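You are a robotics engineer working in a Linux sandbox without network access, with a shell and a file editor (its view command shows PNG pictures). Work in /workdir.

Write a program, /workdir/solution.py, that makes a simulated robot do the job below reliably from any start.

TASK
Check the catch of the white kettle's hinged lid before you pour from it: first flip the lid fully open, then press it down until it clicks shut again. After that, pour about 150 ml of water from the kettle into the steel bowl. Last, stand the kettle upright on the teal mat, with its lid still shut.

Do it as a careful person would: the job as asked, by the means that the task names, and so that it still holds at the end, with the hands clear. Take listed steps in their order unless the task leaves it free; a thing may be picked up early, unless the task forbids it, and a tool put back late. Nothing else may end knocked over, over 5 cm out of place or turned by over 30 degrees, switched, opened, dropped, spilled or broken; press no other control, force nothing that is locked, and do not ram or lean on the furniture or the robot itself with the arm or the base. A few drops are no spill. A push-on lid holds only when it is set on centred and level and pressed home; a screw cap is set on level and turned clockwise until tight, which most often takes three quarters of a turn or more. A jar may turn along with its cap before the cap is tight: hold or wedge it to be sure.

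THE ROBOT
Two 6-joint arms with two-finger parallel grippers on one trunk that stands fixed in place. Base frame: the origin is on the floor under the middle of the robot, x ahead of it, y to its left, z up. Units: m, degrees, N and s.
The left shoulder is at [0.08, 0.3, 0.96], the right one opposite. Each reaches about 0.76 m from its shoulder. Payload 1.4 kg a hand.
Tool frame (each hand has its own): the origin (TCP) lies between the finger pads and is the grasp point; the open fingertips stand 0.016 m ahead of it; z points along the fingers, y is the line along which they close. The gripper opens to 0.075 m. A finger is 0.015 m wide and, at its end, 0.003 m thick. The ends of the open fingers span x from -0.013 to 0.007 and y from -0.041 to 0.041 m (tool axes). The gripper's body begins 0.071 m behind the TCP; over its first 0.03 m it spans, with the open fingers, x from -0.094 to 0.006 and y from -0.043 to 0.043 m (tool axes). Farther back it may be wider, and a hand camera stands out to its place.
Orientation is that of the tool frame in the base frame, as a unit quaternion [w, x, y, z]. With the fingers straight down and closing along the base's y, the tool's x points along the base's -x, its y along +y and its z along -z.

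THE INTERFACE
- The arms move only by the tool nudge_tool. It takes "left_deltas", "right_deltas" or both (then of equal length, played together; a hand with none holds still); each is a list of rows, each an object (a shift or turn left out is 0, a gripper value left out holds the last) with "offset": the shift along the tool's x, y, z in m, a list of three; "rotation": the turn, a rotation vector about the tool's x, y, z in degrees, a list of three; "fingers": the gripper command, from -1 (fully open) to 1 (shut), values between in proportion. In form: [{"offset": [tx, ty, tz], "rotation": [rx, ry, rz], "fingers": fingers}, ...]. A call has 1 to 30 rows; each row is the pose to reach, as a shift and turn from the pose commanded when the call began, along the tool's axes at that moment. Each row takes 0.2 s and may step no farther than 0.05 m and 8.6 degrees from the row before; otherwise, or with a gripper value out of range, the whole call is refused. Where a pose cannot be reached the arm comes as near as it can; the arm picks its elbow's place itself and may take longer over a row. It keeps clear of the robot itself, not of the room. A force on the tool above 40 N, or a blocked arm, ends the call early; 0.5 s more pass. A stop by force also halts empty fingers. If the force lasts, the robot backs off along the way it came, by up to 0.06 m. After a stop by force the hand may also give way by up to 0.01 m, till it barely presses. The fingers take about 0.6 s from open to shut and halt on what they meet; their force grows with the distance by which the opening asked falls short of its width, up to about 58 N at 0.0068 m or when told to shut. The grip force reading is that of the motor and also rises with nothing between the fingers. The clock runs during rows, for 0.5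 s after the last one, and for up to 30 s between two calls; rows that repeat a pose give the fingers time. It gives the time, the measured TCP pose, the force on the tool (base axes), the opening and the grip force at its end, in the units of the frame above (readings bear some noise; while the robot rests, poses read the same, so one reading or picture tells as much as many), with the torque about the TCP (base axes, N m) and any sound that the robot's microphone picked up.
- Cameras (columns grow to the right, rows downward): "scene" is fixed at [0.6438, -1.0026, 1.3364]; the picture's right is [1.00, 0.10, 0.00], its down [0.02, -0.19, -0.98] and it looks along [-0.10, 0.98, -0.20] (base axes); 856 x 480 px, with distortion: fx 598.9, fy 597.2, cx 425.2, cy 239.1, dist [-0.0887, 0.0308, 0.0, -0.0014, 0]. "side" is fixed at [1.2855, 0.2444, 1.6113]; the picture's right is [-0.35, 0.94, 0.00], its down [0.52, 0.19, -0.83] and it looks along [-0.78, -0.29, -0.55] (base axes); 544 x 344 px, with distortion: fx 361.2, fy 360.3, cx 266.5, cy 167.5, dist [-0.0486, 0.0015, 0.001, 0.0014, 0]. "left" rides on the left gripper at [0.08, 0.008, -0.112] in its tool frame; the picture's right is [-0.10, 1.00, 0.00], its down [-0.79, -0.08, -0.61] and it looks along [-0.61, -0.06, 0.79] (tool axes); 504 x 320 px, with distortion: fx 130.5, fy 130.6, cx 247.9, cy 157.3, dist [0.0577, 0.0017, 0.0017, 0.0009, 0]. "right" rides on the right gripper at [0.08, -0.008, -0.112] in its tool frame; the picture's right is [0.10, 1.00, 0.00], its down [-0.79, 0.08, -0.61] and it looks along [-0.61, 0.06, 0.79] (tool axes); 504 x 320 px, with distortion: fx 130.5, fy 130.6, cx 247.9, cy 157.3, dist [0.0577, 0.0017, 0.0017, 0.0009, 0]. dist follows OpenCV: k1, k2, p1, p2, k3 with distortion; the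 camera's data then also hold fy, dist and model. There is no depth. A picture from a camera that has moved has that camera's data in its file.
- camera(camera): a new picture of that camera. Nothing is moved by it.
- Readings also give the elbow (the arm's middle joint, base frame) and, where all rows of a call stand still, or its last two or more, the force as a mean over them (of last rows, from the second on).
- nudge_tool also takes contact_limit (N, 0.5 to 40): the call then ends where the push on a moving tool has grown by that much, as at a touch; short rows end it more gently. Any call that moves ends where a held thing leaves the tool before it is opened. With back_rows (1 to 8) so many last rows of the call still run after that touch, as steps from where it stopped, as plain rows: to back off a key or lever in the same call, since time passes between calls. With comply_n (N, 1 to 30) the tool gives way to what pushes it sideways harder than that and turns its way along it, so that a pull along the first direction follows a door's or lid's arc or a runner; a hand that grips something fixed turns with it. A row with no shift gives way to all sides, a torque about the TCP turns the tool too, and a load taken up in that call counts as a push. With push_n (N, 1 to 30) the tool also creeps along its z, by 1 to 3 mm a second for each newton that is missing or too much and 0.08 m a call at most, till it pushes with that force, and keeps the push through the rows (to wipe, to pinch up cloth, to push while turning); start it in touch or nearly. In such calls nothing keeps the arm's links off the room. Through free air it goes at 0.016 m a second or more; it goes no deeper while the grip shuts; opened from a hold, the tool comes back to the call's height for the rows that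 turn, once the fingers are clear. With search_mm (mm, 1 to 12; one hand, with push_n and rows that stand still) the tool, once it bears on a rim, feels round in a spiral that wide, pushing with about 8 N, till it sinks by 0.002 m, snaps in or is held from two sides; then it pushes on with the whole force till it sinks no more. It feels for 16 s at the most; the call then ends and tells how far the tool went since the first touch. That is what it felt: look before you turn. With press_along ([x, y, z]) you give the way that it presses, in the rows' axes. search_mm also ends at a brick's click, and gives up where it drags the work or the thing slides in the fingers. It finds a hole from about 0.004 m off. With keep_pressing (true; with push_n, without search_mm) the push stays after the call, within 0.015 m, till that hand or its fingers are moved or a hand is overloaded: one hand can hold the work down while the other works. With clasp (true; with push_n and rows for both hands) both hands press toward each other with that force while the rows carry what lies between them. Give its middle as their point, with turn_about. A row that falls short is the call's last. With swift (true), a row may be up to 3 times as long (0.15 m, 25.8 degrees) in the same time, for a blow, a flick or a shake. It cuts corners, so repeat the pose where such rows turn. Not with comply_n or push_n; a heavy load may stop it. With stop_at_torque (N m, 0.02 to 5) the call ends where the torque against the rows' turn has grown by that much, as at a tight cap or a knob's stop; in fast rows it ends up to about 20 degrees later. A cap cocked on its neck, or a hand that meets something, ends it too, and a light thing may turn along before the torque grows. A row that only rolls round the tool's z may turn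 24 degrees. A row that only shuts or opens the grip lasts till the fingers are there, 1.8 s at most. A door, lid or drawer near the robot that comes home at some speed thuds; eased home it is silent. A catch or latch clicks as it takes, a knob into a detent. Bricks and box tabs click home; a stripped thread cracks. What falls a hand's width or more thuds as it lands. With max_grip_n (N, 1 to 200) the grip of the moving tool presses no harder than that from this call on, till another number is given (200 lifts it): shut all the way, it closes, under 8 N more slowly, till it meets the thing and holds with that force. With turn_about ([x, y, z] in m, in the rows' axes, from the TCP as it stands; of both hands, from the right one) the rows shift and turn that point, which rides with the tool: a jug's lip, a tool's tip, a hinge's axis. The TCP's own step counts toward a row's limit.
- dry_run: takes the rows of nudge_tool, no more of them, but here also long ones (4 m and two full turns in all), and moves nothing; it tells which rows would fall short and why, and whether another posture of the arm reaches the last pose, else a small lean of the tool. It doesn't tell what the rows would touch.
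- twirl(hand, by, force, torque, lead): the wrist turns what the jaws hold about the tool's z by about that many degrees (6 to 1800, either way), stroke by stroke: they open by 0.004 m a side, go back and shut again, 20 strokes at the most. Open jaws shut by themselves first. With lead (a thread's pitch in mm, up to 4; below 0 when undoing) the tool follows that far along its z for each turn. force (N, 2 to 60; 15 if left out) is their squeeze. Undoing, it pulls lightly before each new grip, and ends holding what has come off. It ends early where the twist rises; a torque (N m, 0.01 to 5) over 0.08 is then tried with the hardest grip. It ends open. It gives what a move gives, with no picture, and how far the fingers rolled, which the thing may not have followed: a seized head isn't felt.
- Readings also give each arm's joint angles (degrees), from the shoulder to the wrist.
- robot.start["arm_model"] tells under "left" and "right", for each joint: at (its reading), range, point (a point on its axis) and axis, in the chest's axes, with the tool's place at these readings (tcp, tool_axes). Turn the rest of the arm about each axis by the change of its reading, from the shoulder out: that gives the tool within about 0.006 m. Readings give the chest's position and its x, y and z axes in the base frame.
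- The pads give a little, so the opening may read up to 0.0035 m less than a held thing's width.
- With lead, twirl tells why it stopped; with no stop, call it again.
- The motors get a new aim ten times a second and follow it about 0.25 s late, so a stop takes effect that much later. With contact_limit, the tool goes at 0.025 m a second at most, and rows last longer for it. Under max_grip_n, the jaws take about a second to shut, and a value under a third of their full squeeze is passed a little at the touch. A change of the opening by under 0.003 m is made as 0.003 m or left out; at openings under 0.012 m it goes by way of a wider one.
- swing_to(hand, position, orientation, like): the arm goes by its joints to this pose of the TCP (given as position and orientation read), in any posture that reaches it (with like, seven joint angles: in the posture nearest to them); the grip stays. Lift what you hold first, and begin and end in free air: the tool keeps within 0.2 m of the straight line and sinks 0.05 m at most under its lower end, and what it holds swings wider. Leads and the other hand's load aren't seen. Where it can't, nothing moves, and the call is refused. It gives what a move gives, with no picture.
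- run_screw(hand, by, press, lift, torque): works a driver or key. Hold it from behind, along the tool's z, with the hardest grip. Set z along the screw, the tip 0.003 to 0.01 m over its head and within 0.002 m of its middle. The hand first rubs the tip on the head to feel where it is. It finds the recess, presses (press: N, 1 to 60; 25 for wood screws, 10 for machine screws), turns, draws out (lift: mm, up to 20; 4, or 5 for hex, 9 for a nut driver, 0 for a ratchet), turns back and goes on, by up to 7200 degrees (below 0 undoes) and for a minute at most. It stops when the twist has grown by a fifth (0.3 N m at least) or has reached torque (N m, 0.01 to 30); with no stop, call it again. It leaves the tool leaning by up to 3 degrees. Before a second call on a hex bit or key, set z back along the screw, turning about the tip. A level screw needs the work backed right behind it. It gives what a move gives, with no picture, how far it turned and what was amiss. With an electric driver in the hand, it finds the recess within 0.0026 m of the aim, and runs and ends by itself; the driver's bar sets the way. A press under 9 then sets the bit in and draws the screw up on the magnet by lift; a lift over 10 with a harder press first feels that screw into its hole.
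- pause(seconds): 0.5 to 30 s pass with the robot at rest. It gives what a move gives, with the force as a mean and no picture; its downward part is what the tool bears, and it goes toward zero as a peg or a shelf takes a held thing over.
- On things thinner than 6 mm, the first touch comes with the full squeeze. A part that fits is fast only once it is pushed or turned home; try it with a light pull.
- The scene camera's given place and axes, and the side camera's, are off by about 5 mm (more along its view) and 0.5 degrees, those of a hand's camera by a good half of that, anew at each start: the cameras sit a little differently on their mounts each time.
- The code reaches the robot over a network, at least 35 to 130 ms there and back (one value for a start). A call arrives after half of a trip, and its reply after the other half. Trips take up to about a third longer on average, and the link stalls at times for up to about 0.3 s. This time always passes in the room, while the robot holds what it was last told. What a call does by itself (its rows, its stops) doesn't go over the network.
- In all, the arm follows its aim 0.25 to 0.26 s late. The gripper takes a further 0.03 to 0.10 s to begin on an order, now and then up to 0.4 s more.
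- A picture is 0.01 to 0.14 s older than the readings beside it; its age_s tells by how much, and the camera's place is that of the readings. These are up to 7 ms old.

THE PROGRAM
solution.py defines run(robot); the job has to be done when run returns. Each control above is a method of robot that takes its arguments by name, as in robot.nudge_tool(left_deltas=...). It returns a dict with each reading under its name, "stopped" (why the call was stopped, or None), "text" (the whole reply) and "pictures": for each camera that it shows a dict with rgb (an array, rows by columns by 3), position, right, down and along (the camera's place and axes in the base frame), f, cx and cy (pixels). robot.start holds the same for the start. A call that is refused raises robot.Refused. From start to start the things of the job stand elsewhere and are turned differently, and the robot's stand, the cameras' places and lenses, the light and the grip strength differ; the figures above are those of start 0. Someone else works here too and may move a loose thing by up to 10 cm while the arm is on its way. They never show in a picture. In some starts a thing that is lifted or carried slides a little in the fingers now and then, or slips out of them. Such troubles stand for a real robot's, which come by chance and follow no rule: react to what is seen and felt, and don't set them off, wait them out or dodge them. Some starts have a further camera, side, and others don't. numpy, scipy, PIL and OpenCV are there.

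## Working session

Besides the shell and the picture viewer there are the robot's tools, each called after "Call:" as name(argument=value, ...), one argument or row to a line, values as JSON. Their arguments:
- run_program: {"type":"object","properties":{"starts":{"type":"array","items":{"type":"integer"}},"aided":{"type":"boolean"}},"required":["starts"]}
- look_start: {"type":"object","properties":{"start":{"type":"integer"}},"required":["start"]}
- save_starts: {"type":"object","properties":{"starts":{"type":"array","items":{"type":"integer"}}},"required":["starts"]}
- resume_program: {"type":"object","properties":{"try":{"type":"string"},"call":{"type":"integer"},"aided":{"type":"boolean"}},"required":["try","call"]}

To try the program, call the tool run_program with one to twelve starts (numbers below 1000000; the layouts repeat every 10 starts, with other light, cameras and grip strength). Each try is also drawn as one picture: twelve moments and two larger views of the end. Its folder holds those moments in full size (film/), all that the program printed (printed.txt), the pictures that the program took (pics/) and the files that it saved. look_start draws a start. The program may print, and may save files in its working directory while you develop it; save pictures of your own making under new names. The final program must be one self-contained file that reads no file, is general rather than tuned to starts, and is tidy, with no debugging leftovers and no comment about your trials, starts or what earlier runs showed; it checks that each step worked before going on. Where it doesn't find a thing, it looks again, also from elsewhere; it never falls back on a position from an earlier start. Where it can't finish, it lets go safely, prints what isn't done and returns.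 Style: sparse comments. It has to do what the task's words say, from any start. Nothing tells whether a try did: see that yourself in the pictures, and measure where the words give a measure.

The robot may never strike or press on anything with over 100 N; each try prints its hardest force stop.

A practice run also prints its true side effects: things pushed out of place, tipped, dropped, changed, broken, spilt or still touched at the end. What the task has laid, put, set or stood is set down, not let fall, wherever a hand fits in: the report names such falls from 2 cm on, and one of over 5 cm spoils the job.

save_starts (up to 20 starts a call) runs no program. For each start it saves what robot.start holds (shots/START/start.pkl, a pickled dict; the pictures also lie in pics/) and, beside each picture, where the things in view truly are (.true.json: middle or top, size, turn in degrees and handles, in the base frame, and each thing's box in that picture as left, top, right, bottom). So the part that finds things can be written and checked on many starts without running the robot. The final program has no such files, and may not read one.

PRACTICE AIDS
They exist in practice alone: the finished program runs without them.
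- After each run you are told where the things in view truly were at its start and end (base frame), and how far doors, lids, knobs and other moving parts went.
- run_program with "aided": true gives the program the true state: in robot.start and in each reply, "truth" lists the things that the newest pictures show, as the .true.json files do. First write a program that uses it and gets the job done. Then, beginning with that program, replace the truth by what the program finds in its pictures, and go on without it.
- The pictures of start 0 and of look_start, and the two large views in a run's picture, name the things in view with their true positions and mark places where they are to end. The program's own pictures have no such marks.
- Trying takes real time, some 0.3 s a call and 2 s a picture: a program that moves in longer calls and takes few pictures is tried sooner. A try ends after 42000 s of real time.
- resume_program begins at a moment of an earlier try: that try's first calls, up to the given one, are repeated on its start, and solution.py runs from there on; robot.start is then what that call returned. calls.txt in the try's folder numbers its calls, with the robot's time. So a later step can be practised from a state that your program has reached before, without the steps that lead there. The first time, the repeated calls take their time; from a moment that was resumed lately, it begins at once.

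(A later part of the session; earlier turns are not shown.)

View /workdir/tmp/a.png

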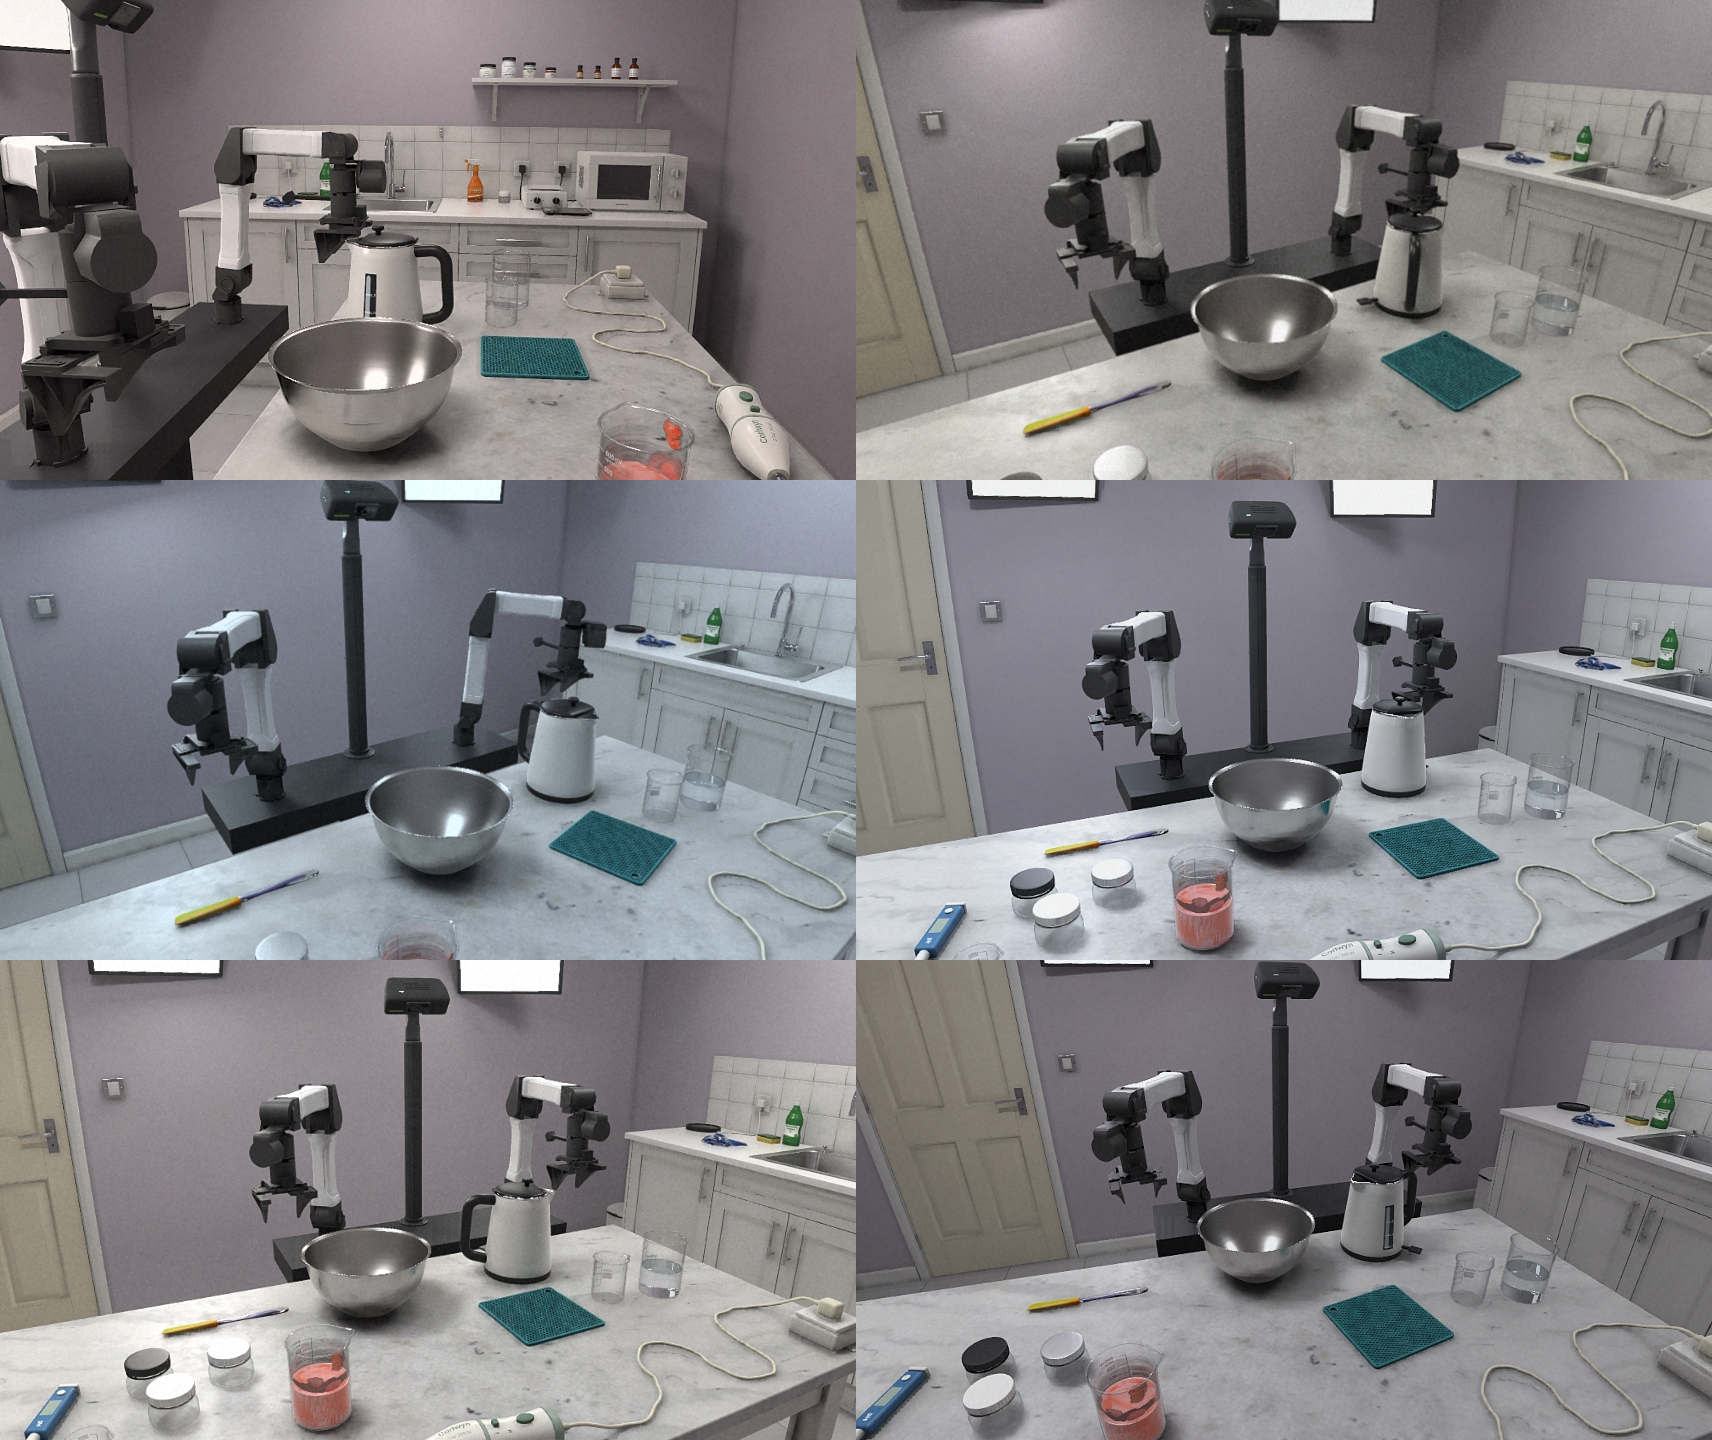

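View /workdir/tmp/b.png

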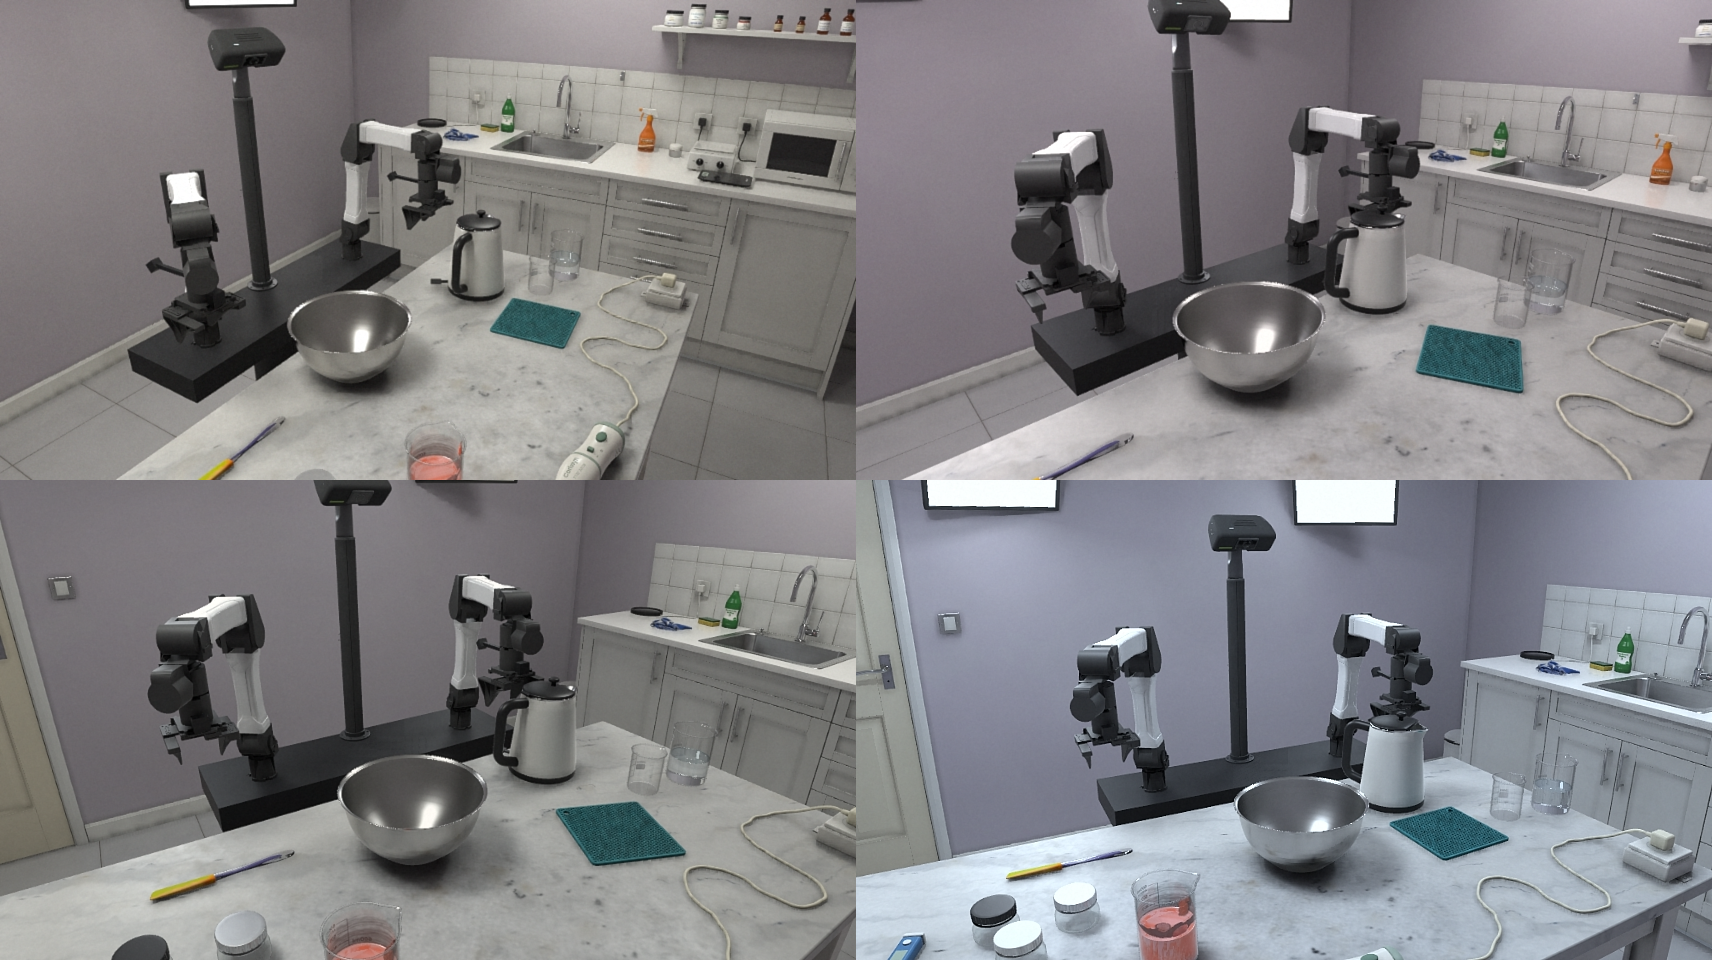

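```bash
cd /workdir; python3 -c "
import cv2,numpy as np,json
out=[]
for s in [0,1,2,4,5,7,8,9,10,11,13,14,15,16,17,18]:
    im=cv2.imread(f'shots/{s}/pics/000_scene.png')
    t=[t for t in json.load(open(f'shots/{s}/pics/000_scene.true.json'))['things'] if t['name']=='kettle'][0]
    b=t['box'];cx=(b[0]+b[2])//2;cy=(b[1]+b[3])//2-5
    c=cv2.getRectSubPix(im,(140,140),(cx,cy))
    c=cv2.resize(c,(420,420),interpolation=cv2.INTER_CUBIC)
    cv2.putText(c,str(s),(5,20),0,0.7,(0,255,255),2)
    out.append(c)
cv2.imwrite('tmp/a.png',np.vstack([np.hstack(out[i:i+4]) for i in range(0,16,4)]))
"
```

```text
(no output)
```

View /workdir/tmp/a.png

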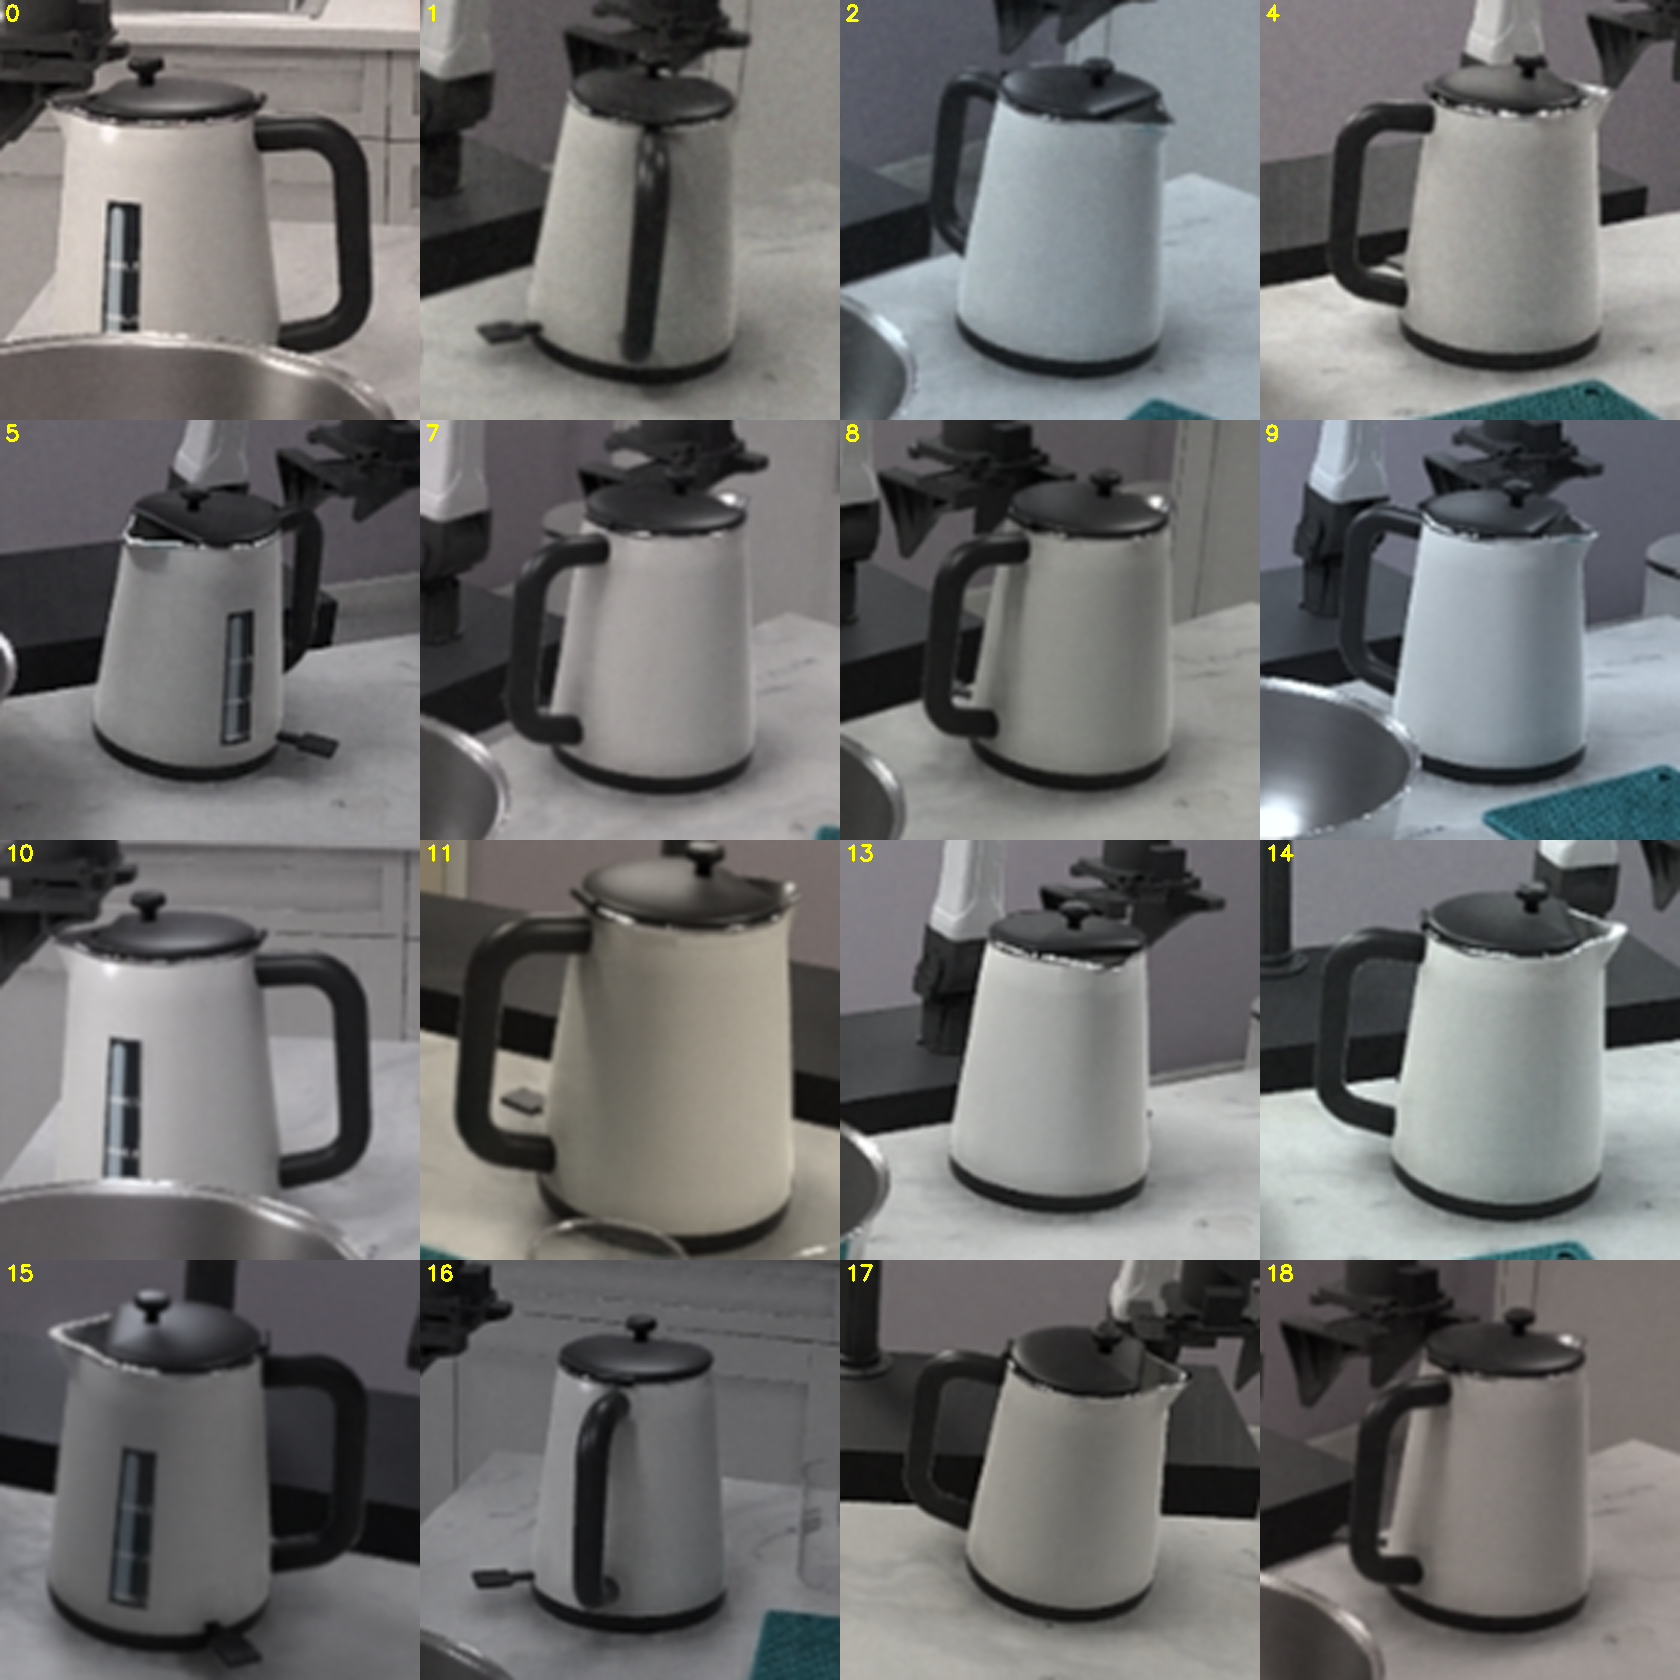

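```bash
cd /workdir; python3 -c "
import cv2,numpy as np,json,os,pickle
out=[]
for s in [0,1,2,3,4,5,6,7,8,9,10,11,13,14,15,16,17,18,19]:
    d=pickle.load(open(f'shots/{s}/start.pkl','rb'))
    print(s,[(c,p['rgb'].shape[:2],np.round(p['position'],2).tolist(),p['f']) for c,p in d['pictures'].items() if c in('scene','side')], d['pictures']['left']['f'],d['pictures']['left']['rgb'].shape)
    f=f'shots/{s}/pics/000_side.png'
    if os.path.exists(f):
        c=cv2.resize(cv2.imread(f),(544,344)); cv2.putText(c,str(s),(5,20),0,0.7,(0,255,255),2); out.append(c)
out=out[:12]
cv2.imwrite('tmp/a.png',np.vstack([np.hstack(out[i:i+3]) for i in range(0,12,3)]))
"
```

```text
0 [('scene', (480, 856), [0.64, -1.0, 1.34], 598.9), ('side', (344, 544), [1.29, 0.24, 1.61], 361.2)] 130.5 (320, 504, 3)
1 [('scene', (480, 856), [1.19, -0.64, 1.45], 507.1), ('side', (344, 544), [0.51, 0.49, 1.9], 450.7)] 130.5 (320, 504, 3)
2 [('scene', (480, 856), [1.21, -0.66, 1.47], 536.7), ('side', (344, 544), [1.38, -0.04, 1.71], 366.9)] 130.5 (320, 504, 3)
3 [('scene', (480, 856), [1.58, -0.65, 1.48], 598.9), ('side', (344, 544), [0.41, 0.48, 1.9], 450.7)] 130.5 (320, 504, 3)
4 [('scene', (480, 856), [1.58, -0.72, 1.47], 598.9), ('side', (344, 544), [0.25, 0.39, 1.91], 450.7)] 130.5 (320, 504, 3)
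5 [('scene', (480, 856), [1.3, -0.42, 1.47], 443.0), ('side', (344, 544), [0.37, -0.8, 1.73], 382.8)] 130.5 (320, 504, 3)
6 [('scene', (480, 856), [1.16, -1.11, 1.66], 598.9), ('side', (344, 544), [0.46, 1.25, 2.24], 450.7)] 130.5 (320, 504, 3)
7 [('scene', (480, 856), [1.09, -0.73, 1.45], 523.4), ('side', (344, 544), [0.37, -0.86, 1.63], 372.3)] 130.5 (320, 504, 3)
8 [('scene', (480, 856), [1.27, -0.59, 1.49], 531.2), ('side', (344, 544), [0.58, 1.22, 2.3], 450.7)] 130.5 (320, 504, 3)
9 [('scene', (480, 856), [1.58, -0.69, 1.5], 598.9), ('side', (344, 544), [0.78, -0.82, 1.65], 333.5)] 130.5 (320, 504, 3)
10 [('scene', (480, 856), [0.66, -0.99, 1.38], 588.5), ('side', (344, 544), [0.64, 0.58, 1.82], 450.7)] 130.5 (320, 504, 3)
11 [('scene', (480, 856), [1.25, 0.42, 1.37], 483.4), ('side', (344, 544), [0.21, -0.57, 1.9], 386.8)] 130.5 (320, 504, 3)
13 [('scene', (480, 856), [1.29, -0.48, 1.38], 464.8), ('side', (344, 544), [0.0, -0.91, 1.99], 410.2)] 130.5 (320, 504, 3)
14 [('scene', (480, 856), [1.34, -0.4, 1.45], 469.2), ('side', (344, 544), [0.13, -0.58, 1.86], 316.1)] 130.5 (320, 504, 3)
15 [('scene', (480, 856), [1.28, 0.32, 1.45], 473.4), ('side', (344, 544), [0.35, -0.83, 2.18], 450.7)] 130.5 (320, 504, 3)
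16 [('scene', (480, 856), [0.83, -0.94, 1.45], 546.7), ('side', (344, 544), [0.74, 0.47, 1.92], 450.7)] 130.5 (320, 504, 3)
17 [('scene', (480, 856), [1.34, 0.0, 1.54], 432.1), ('side', (344, 544), [0.54, 0.91, 1.96], 450.7)] 130.5 (320, 504, 3)
18 [('scene', (480, 856), [1.2, -0.67, 1.48], 545.1), ('side', (344, 544), [0.79, 1.21, 2.28], 450.7)] 130.5 (320, 504, 3)
19 [('scene', (480, 856), [1.21, -0.59, 1.49], 468.2), ('side', (344, 544), [0.82, 0.62, 1.69], 371.8)] 130.5 (320, 504, 3)
```

View /workdir/tmp/a.png

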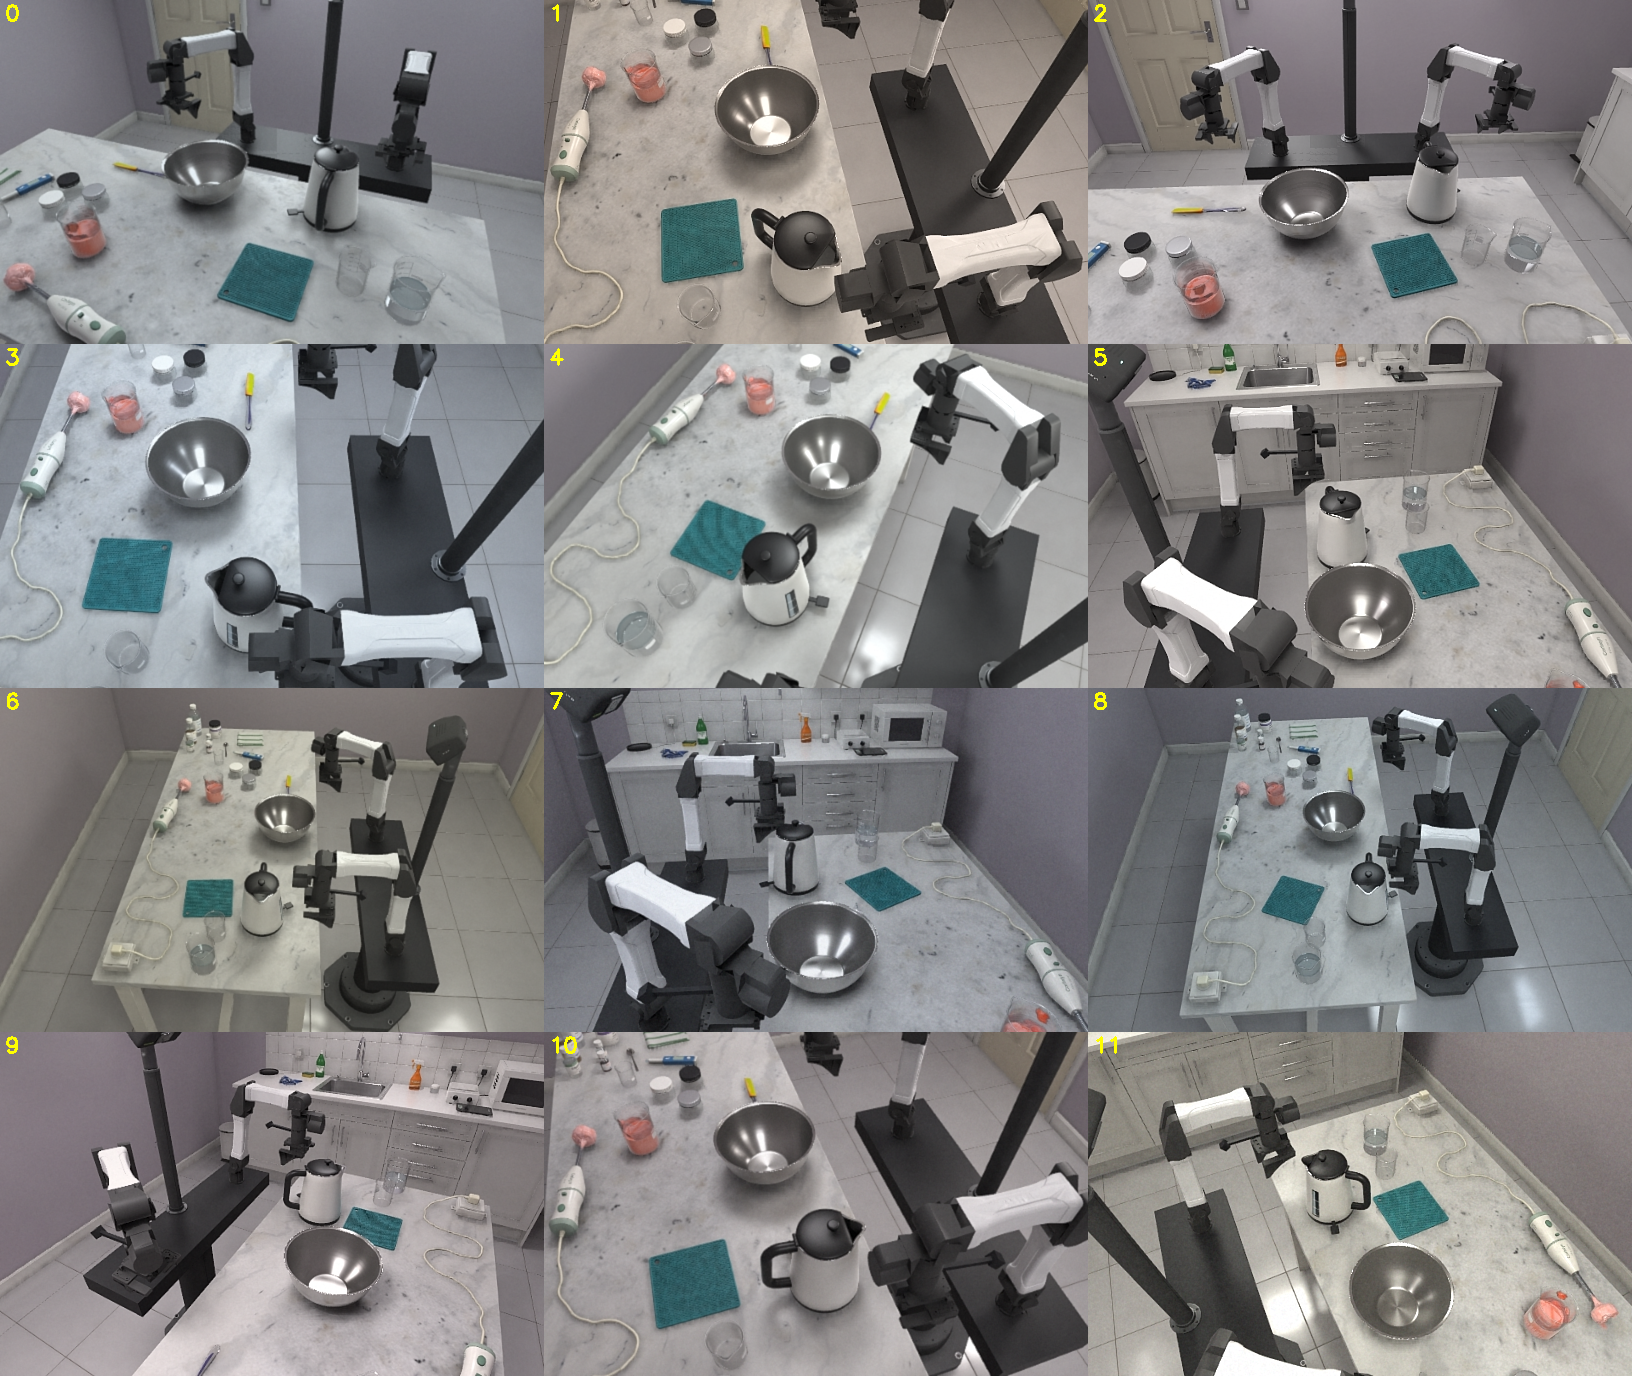

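```bash
mkdir -p /workdir/dev; cd /workdir/dev; cat > kin.py <<'EOF'
import numpy as np
from scipy.spatial.transform import Rotation as Rot


def unit(v):
    v = np.asarray(v, float)
    return v / np.linalg.norm(v, axis=-1, keepdims=True)


def turn(axis, deg):
    return Rot.from_rotvec(np.multiply.outer(np.radians(deg), unit(axis))).as_matrix()


def pose(R, p):
    R, p = np.asarray(R, float), np.asarray(p, float)
    T = np.zeros(np.broadcast_shapes(R.shape[:-2], p.shape[:-1]) + (4, 4))
    T[..., :3, :3], T[..., :3, 3], T[..., 3, 3] = R, p, 1
    return T


def about(point, axis, deg):
    R = turn(axis, deg)
    return pose(R, np.asarray(point, float) - R @ np.asarray(point, float))


def apply(T, p):
    return np.asarray(p, float) @ np.swapaxes(T[..., :3, :3], -1, -2) + (T[..., None, :3, 3] if np.ndim(p) > 1 else T[..., :3, 3])


def wrap(deg):
    return (np.asarray(deg) + 180) % 360 - 180


inv = np.linalg.inv
X, Y, Z = np.eye(3)


class Chain:
    """Kinematics of one arm: yaw, three pitches, wrist yaw, roll."""

    def __init__(self, start, side):
        m = start["arm_model"][side]
        keep = [0, 1, 3, 4, 5, 6]
        chest = pose(np.array(start["chest axes"]).T, start["chest position"])
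        self.at = np.array(m["at"])[keep]
        self.lo, self.hi = np.array(m["range"])[keep].T
        self.point = apply(chest, np.array(m["point"])[keep])
        self.axis = unit(np.array(m["axis"])[keep] @ chest[:3, :3].T)
        self.tool = chest @ pose(Rot.from_matrix(np.array(m["tool_axes"]).T).as_matrix(), m["tcp"])
        links = self.links(np.array([0, 0, 90, 90, 90, 0.]))
        P = np.array([apply(links[i], self.point[i]) for i in range(6)])
        A = np.array([links[i][:3, :3] @ self.axis[i] for i in range(6)])
        self.T0 = links[5] @ self.tool
        self.sign = np.sign([A[0, 2], A[4, 0], A[5, 2]])
        wrist = np.array([P[5, 0], P[5, 1], P[4, 2]])
        self.wrist = apply(inv(self.T0), wrist)
        self.base, self.shoulder = P[0], P[1]
        self.upper = np.linalg.norm(P[2] - P[1])
        self.fore = np.linalg.norm(P[3] - P[2])
        self.crook = np.degrees(np.arctan2(*(P[3] - P[2])[[2, 0]]))
        self.neck = np.linalg.norm(wrist - P[3])

    def links(self, q):
        q = np.asarray(q, float)
        T, out = np.eye(4), []
        for i in range(6):
            T = T @ about(self.point[i], self.axis[i], q[..., i] - self.at[i])
            out.append(T)
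        return out

    def fk(self, q):
        return self.links(q)[5] @ self.tool

    def ik(self, T):
        """Joint angles for tool poses, and the margin to the nearest limit in degrees."""
        w = apply(T, self.wrist) - self.base
        yaw = np.degrees(np.arctan2(w[..., 1], w[..., 0]))
        R = turn(Z, -yaw) @ T[..., :3, :3]
        z = R[..., 2]
        pitch = np.degrees(np.arctan2(z[..., 0], z[..., 2])) % 360
        side = np.degrees(np.arcsin(np.clip(z[..., 1], -1, 1)))
        R = turn(X, -side) @ turn(Y, 180 - pitch) @ R @ self.T0[:3, :3].T
        roll = np.degrees(np.arctan2(R[..., 1, 0], R[..., 0, 0]))
        off = self.shoulder - self.base
        r = np.hypot(w[..., 0], w[..., 1]) - off[0] - self.neck * np.sin(np.radians(pitch))
        h = w[..., 2] - off[2] - self.neck * np.cos(np.radians(pitch))
        d = np.hypot(r, h)
        c = (d * d - self.upper ** 2 - self.fore ** 2) / (2 * self.upper * self.fore)
        bend = np.arccos(np.clip(c, -1, 1))
        lean = np.degrees(np.arctan2(r, h) - np.arctan2(self.fore * np.sin(bend), self.upper + self.fore * np.cos(bend)))
        elbow = np.degrees(bend) + self.crook
        q = np.stack([yaw * self.sign[0], lean, elbow, wrap(pitch - lean - elbow), 90 + side * self.sign[1], roll * self.sign[2]], -1)
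        margin = np.minimum(q - self.lo, self.hi - q).min(-1)
        return q, np.minimum(margin, (0.97 - c) * 150)
EOF
cat > t_kin.py <<'EOF'
from kin import *
import pickle
np.set_printoptions(precision=4,suppress=True,linewidth=150)
st=pickle.load(open('../shots/0/start.pkl','rb'))
for side in('left','right'):
    c=Chain(st,side)
    print(c.sign,c.wrist,c.base,c.shoulder,c.upper,c.fore,c.crook,c.neck);print(c.T0)
    q=np.random.uniform([-60,-40,30,-80,10,-110],[60,80,140,80,170,110],(1000,6))
    T=c.fk(q);q2,m=c.ik(T)
    e=np.abs(q2-q).max(1);print(np.percentile(e,[50,80,90,99]))
    print(np.percentile(np.linalg.norm(c.fk(q2)[:,:3,3]-T[:,:3,3],axis=1),[50,80,90,99]))
EOF
python3 t_kin.py
```

```text
[-1.  1.  1.] [-0.044  -0.0001 -0.1663] [0.06   0.3002 0.9192] [0.08   0.3001 0.9601] 0.2640265706325782 0.2522906260644657 13.753486786245949 0.074055244172934
[[-1.      0.0001 -0.      0.281 ]
 [ 0.0001  1.     -0.      0.3002]
 [ 0.     -0.     -1.      1.0438]
 [ 0.      0.      0.      1.    ]]
[  0.0237   0.0406   0.0736 180.4396]
[0.0001 0.0001 0.0001 0.0001]
[ 1. -1. -1.] [-0.044   0.     -0.1663] [ 0.06   -0.2998  0.9192] [ 0.08   -0.2998  0.9601] 0.26398761334577797 0.25230321044330767 13.757046871953246 0.07398437894138744
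[[-1.     -0.0001  0.0001  0.281 ]
 [-0.0001  1.      0.0001 -0.2998]
 [-0.0001  0.0001 -1.      1.0438]
 [ 0.      0.      0.      1.    ]]
[  0.0144   0.018    0.0322 180.1095]
[0.0001 0.0001 0.0001 0.0001]
```

```bash
cd /workdir/dev; cat > common.py <<'EOF'
import json,glob,pickle,numpy as np
np.set_printoptions(precision=4,suppress=True,linewidth=170)
def load(s):
    th={}
    for f in glob.glob(f'/workdir/shots/{s}/pics/*.true.json'):
        for t in json.load(open(f))['things']: th[t['name']]=t
    st=pickle.load(open(f'/workdir/shots/{s}/start.pkl','rb'))
    return st,th
def kyaw(th):
    k=th['kettle'];l=th['kettle lid']
    d=np.array(k['handles'][0][:2])-l['centre'][:2]
    return np.degrees(np.arctan2(d[1],d[0]))
EOF
cat > t_reach.py <<'EOF'
from kin import *
from common import *
def G(beta,flip,p,psi=0):
    z=np.array([-np.cos(np.radians(beta)),0,-np.sin(np.radians(beta))]);y=Y*flip
    return pose(turn(Z,psi)@np.stack([np.cross(y,z),y,z],1),p)
for s in range(10):
    st,th=load(s);K=pose(turn(Z,kyaw(th)),th['kettle lid']['centre'][:2]+[0.9])
    print('start',s,K[:2,3],round(kyaw(th)))
    for side in('left','right'):
        c=Chain(st,side)
        for flip in(1,-1):
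            m=[c.ik(K@G(b,flip,[0.115,0,0.15]))[1] for b in range(-15,136,15)]
            if max(m)>0: print('  ',side,flip,' '.join('%4d'%x if x>0 else '   .' for x in m))
print('            ',' '.join('%4d'%x for x in range(-15,136,15)))
EOF
python3 t_reach.py
```

```text
start 0 [0.467 0.134] -3
   left 1    .    .    .    .    .    .    .    .    .    .   23
start 1 [0.472 0.164] -45
   left 1    .    .    .    .    .    .    .    .    .    .   27
start 2 [0.484 0.241] -178
   left -1    1   14   30   45   45   27    9    .    .    .    .
   right -1   12   15    .    .    .    .    .    .    .    .    .
start 3 [0.448 0.152] 167
   left -1    .   13   28   43   44   27   10    .    .    .    .
start 4 [0.493 0.021] -110
   right -1    .   27   32   42   32   10    .    .    .    .    .
start 5 [0.439 0.095] 103
   left 1    .    .   13   23   17   10    2    .    .    .    .
   left -1    .    .   13   20   13    6    .    .    .    .    .
start 6 [0.543 0.227] -90
   right -1   21   25    3    .    .    .    .    .    .    .    .
start 7 [0.424 0.178] -103
   left 1    .    .    .    .    .    .    .    .    .    .    4
   left -1    .    .    .    .    .    .    .    .    .    3   10
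   right -1    7   44   48   55   37    .    .    .    .    .    .
start 8 [0.459 0.247] -97
   left -1    .    .    .    .    .    .    .    .    .    .    2
   right -1   16   40   44   34    .    .    .    .    .    .    .
start 9 [0.5   0.165] -150
   left 1    .    .   11   17   16   12    2    .    .    .    .
   left -1    .    3   15   27   16    6    .    .    .    .    .
   right -1   13   45   61   65   35    .    .    .    .    .    .
              -15    0   15   30   45   60   75   90  105  120  135
```

```bash
cd /workdir/dev; cat > rob0.py <<'EOF'
import pickle
np.set_printoptions(precision=4, suppress=True, linewidth=170)

def quat(R):
    return np.roll(Rot.from_matrix(R).as_quat(), 1).tolist()

def read_pose(r, side):
    return pose(Rot.from_quat(np.roll(r[side + "_orientation"], -1)).as_matrix(), r[side + "_position"])

def gap(A, B):
    return np.linalg.norm(A[:3, 3] - B[:3, 3]), np.degrees(Rot.from_matrix(A[:3, :3].T @ B[:3, :3]).magnitude())

def blend(A, B, t):
    rv = Rot.from_matrix(A[:3, :3].T @ B[:3, :3]).as_rotvec()
    return pose(A[:3, :3] @ Rot.from_rotvec(rv * t).as_matrix(), A[:3, 3] * (1 - t) + B[:3, 3] * t)

def tool(z, y, p):
    z = unit(z); y = unit(np.asarray(y, float) - z * np.dot(y, z))
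    return pose(np.stack([np.cross(y, z), y, z], 1), p)

def shift(T, d):
    return pose(T[:3, :3], T[:3, 3] + d)

class Arm:
    def __init__(self, robot, side, model=None):
        self.robot, self.side = robot, side
        self.r = robot.start
        self.cmd = read_pose(self.r, side)
        self.chain = Chain(model or robot.start, side)
    @property
    def now(self): return read_pose(self.r, self.side)
    def q(self): return np.array(self.r[self.side + "_joint angles"])[[0, 1, 3, 4, 5, 6]]
    def log(self, tag=''):
        r, s = self.r, self.side
        e = inv(self.cmd) @ self.now
        print(f"{tag:10s} t={r['time_s']:.1f} {s[0]} p={self.now[:3,3]} dp={(self.now[:3,3]-self.cmd[:3,3])*1000} dr={np.round(np.degrees(Rot.from_matrix(self.now[:3,:3]@self.cmd[:3,:3].T).as_rotvec()),1)} F={r[s+'_wrist_force']} M={r[s+'_moment']} gap={r[s+'_finger_gap']} gf={r[s+'_grip_force']} stop={r['stopped']}")
        ex = [l for l in r['text'].split('\n') if l and not l.startswith(('left_', 'right_', 'time_s', 'chest'))]
        if ex: print('      >>', ex)
        for t in r.get('truth') or []:
            if t['name'] == 'kettle lid': print('      lid', t['now'], t['centre'], t['handles'])
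            if t['name'] == 'kettle': print('      kettle', {k: v for k, v in t.items() if k not in ('name', 'box', 'size')})
    def rows(self, poses, fingers=None, **kw):
        for i in range(0, len(poses), 30):
            part = poses[i:i + 30]
            rows = []
            for T in part:
                D = inv(self.cmd) @ T
                row = {"offset": D[:3, 3].tolist(), "rotation": np.degrees(Rot.from_matrix(D[:3, :3]).as_rotvec()).tolist()}
                if fingers is not None: row["fingers"] = fingers
                rows.append(row)
            self.r = self.robot.nudge_tool(**{self.side + "_deltas": rows}, **kw)
            self.cmd = part[-1]
            if self.r["stopped"]:
                self.cmd = self.now
                break
        return self.r
    def go(self, *targets, step=0.03, deg=6, **kw):
        poses, A = [], self.cmd
        for B in targets:
            d, a = gap(A, B)
            n = max(1, int(np.ceil(max(d / step, a / deg))))
            poses += [blend(A, B, (i + 1) / n) for i in range(n)]
            A = B
        return self.rows(poses, **kw)
    def grip(self, v, **kw):
        return self.rows([self.cmd] * 2, fingers=v, **kw)
    def swing(self, T):
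        self.r = self.robot.swing_to(hand=self.side, position=T[:3, 3].tolist(), orientation=quat(T[:3, :3]))
        self.cmd = T
        return self.r

def things(r):
    return {t['name']: t for t in r.get('truth') or []}

def kettle_frame(th):
    l = th['kettle lid']; k = th['kettle']
    d = np.array(k['handles'][0][:2]) - k['centre'][:2]
    yaw = np.degrees(np.arctan2(d[1], d[0]))
    c = np.array(k['centre'][:2]) - 0.028 * unit(d)
    return pose(turn(Z, yaw), [c[0], c[1], k['foot_top_z'][0]])

def G(beta, flip, p, psi=0):
    z = np.array([-np.cos(np.radians(beta)), 0, -np.sin(np.radians(beta))]); y = Y * flip
    return pose(turn(Z, psi) @ np.stack([np.cross(y, z), y, z], 1), p)
EOF
cat > mk.sh <<'EOF'
#!/bin/bash
cd /workdir/dev; cat kin.py rob0.py "$@" > ../solution.py; python3 -m py_compile ../solution.py
EOF
chmod +x mk.sh
cat > e1.py <<'EOF'
def run(robot):
    print(robot.start.keys())
    print(robot.start['truth'])
    K = kettle_frame(things(robot.start))
    L = Arm(robot, 'left')
    L.log('start')
    L.go(tool([0.7,0,-0.7], -Y*-1, [0.27,0.45,1.15])); L.log('up')
    print(L.r.keys(), L.r['pictures'].keys())
    print(L.r['text'])
    T = K @ G(45, -1, [0.08, 0, 0.30])
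    print(L.chain.ik(T))
    L.go(T); L.log('pre')
    r = robot.camera(camera='left'); print(r.keys(), r['text'])
    r = robot.dry_run(left_deltas=[{'offset':[0,0,0.05]},{'offset':[0,0,0.6]}]); print(r['text'])
    L.swing(T); L.log('swing')
    T = K @ G(45, -1, [0.02, 0, 0.26])
    L.go(T); L.log('near')
    robot.camera(camera='left'); robot.camera(camera='scene')
    T = K @ G(30, -1, [0.17, 0, 0.2])
    L.go(shift(L.cmd,[0,0,0.02]),shift(T,[0,0,0.06]),T); L.log('near')
    robot.camera(camera='left'); robot.camera(camera='scene')
    L.r = robot.pause(seconds=1); L.log('pause')
EOF
./mk.sh e1.py
```

```text
(no output)
```

Call:
run_program(
  starts=[2],
  aided=true,
)

```text
start 2: the program ran to its end; ended at 11 s after 12 calls; force stops 0; side effects: none; picture: runs/002_start2/film.png
truly, at the start (base frame, m): kettle lid middle [0.484, 0.241, 1.099], turned to -0.0 degrees (shut 0.0, open 82.0); kettle middle [0.456, 0.24, 0.998], turned -177.0 degrees; steel mixing bowl middle [0.546, -0.155, 0.962], turned -142.0 degrees; silicone mat middle [0.713, 0.143, 0.903], turned 102.0 degrees; silicone spatula middle [0.468, -0.481, 0.906], turned -90.0 degrees; cream jar lid middle [0.665, -0.5, 0.949], turned -80.0 degrees; cream jar middle [0.665, -0.5, 0.926], turned -80.0 degrees; cream jar lid middle [0.645, -0.625, 0.949], turned -60.0 degrees
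truly, at the end (base frame, m): kettle lid middle [0.484, 0.241, 1.099], turned to -0.0 degrees (shut 0.0, open 82.0); kettle middle [0.456, 0.24, 0.998], turned -177.0 degrees; steel mixing bowl middle [0.546, -0.155, 0.962], turned -142.0 degrees; silicone mat middle [0.713, 0.143, 0.903], turned 102.0 degrees; kettle switch middle [0.427, 0.336, 0.922], turned to -0.0 degrees (shut 0.0, open 14.0); silicone spatula middle [0.468, -0.481, 0.906], turned -90.0 degrees; medium glass beaker middle [0.701, 0.321, 0.947], turned -102.0 degrees; cream jar lid middle [0.665, -0.5, 0.949], turned -80.0 degrees; cream jar middle [0.665, -0.5, 0.926], turned -80.0 degrees; cream jar lid middle [0.645, -0.625, 0.949], turned -60.0 degrees
truly, parts that move: kettle lid turns from 0 (shut) to 82 (open) degrees: -0 at the start, -0 to -0 on the way, -0 at the end; kettle switch turns from 0 (shut) to 14 (open) degrees: -0 at the start, -0 to -0 on the way, -0 at the end

left joints allow a turn about the tool's z of: [80.0, -170.0]
chest position: [-0.0, -0.0002, 0.9601]
chest axes: [[1.0, 0.0, 0.0], [0.0, 1.0, 0.0], [0.0, 0.0, 1.0]]
(array([ 14.2847,   3.6303,  55.0319,  77.5752, 101.7386,  11.9946]), np.float64(10.424842365486427))
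pre        t=4.5 l p=[0.4023 0.2392 1.1977] dp=[-1.747   1.4108 -2.3   ] dr=[-0.1 -0.5 -0.1] F=[-4.2, 2.0, -8.1] M=[-0.07, -0.08, -0.1] gap=0.075 gf=0.0 stop=None
      >> ["left joints allow a turn about the tool's z of: [130.0, -110.0]"]
      lid -0.0 [0.484, 0.241, 1.099] [[0.5, 0.243, 1.122]]
      kettle {'centre': [0.456, 0.24, 0.998], 'yaw': -177.0, 'tilt': 0, 'foot_top_z': [0.9, 1.096], 'handles': [[0.362, 0.236, 1.013]]}
dict_keys(['stopped', 'text', 'taken', 'truth', 'pictures']) taken
left hand would fall short: row 2 (row 2: the arm is stretched; short by 0.156 m and 0.0 degrees; no clear posture reaches the last pose from here)
swing      t=5.4 l p=[0.404  0.2385 1.2006] dp=[-0.047   0.7108  0.6   ] dr=[-0.1 -0.5 -0.1] F=[-2.4, 1.8, -4.7] M=[-0.04, -0.04, -0.07] gap=0.075 gf=0.1 stop=None
      lid -0.0 [0.484, 0.241, 1.099] [[0.5, 0.243, 1.122]]
      kettle {'centre': [0.456, 0.24, 0.998], 'yaw': -177.0, 'tilt': 0, 'foot_top_z': [0.9, 1.096], 'handles': [[0.362, 0.236, 1.013]]}
near       t=6.5 l p=[0.4609 0.2393 1.1656] dp=[-3.0928 -1.0401  5.6   ] dr=[ 0.1 -0.4  0.1] F=[-0.6, -1.4, 2.1] M=[0.05, 0.06, 0.05] gap=0.075 gf=0.1 stop=None
      >> ["left joints allow a turn about the tool's z of: [130.0, -110.0]"]
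      lid -0.0 [0.484, 0.241, 1.099] [[0.5, 0.243, 1.122]]
      kettle {'centre': [0.456, 0.24, 0.998], 'yaw': -177.0, 'tilt': 0, 'foot_top_z': [0.9, 1.096], 'handles': [[0.362, 0.236, 1.013]]}
near       t=9.2 l p=[0.317  0.2336 1.1021] dp=[ 2.8716 -0.3629  2.1   ] dr=[ 0.   0.5 -0.2] F=[1.5, -0.6, 5.7] M=[0.01, 0.1, 0.02] gap=0.075 gf=0.1 stop=None
      >> ["left joints allow a turn about the tool's z of: [140.0, -100.0]"]
      lid -0.0 [0.484, 0.241, 1.099] [[0.5, 0.243, 1.122]]
      kettle {'centre': [0.456, 0.24, 0.998], 'yaw': -177.0, 'tilt': 0, 'foot_top_z': [0.9, 1.096], 'handles': [[0.362, 0.236, 1.013]]}
pause      t=10.9 l p=[0.3169 0.2333 1.1019] dp=[ 2.7716 -0.6629  1.9   ] dr=[ 0.   0.6 -0.2] F=[1.6, -0.3, 3.3] M=[0.03, 0.07, -0.03] gap=0.075 gf=0.1 stop=None
      lid -0.0 [0.484, 0.241, 1.099] [[0.5, 0.243, 1.122]]
      kettle {'centre': [0.456, 0.24, 0.998], 'yaw': -177.0, 'tilt': 0, 'foot_top_z': [0.9, 1.096], 'handles': [[0.362, 0.236, 1.013]]}
```

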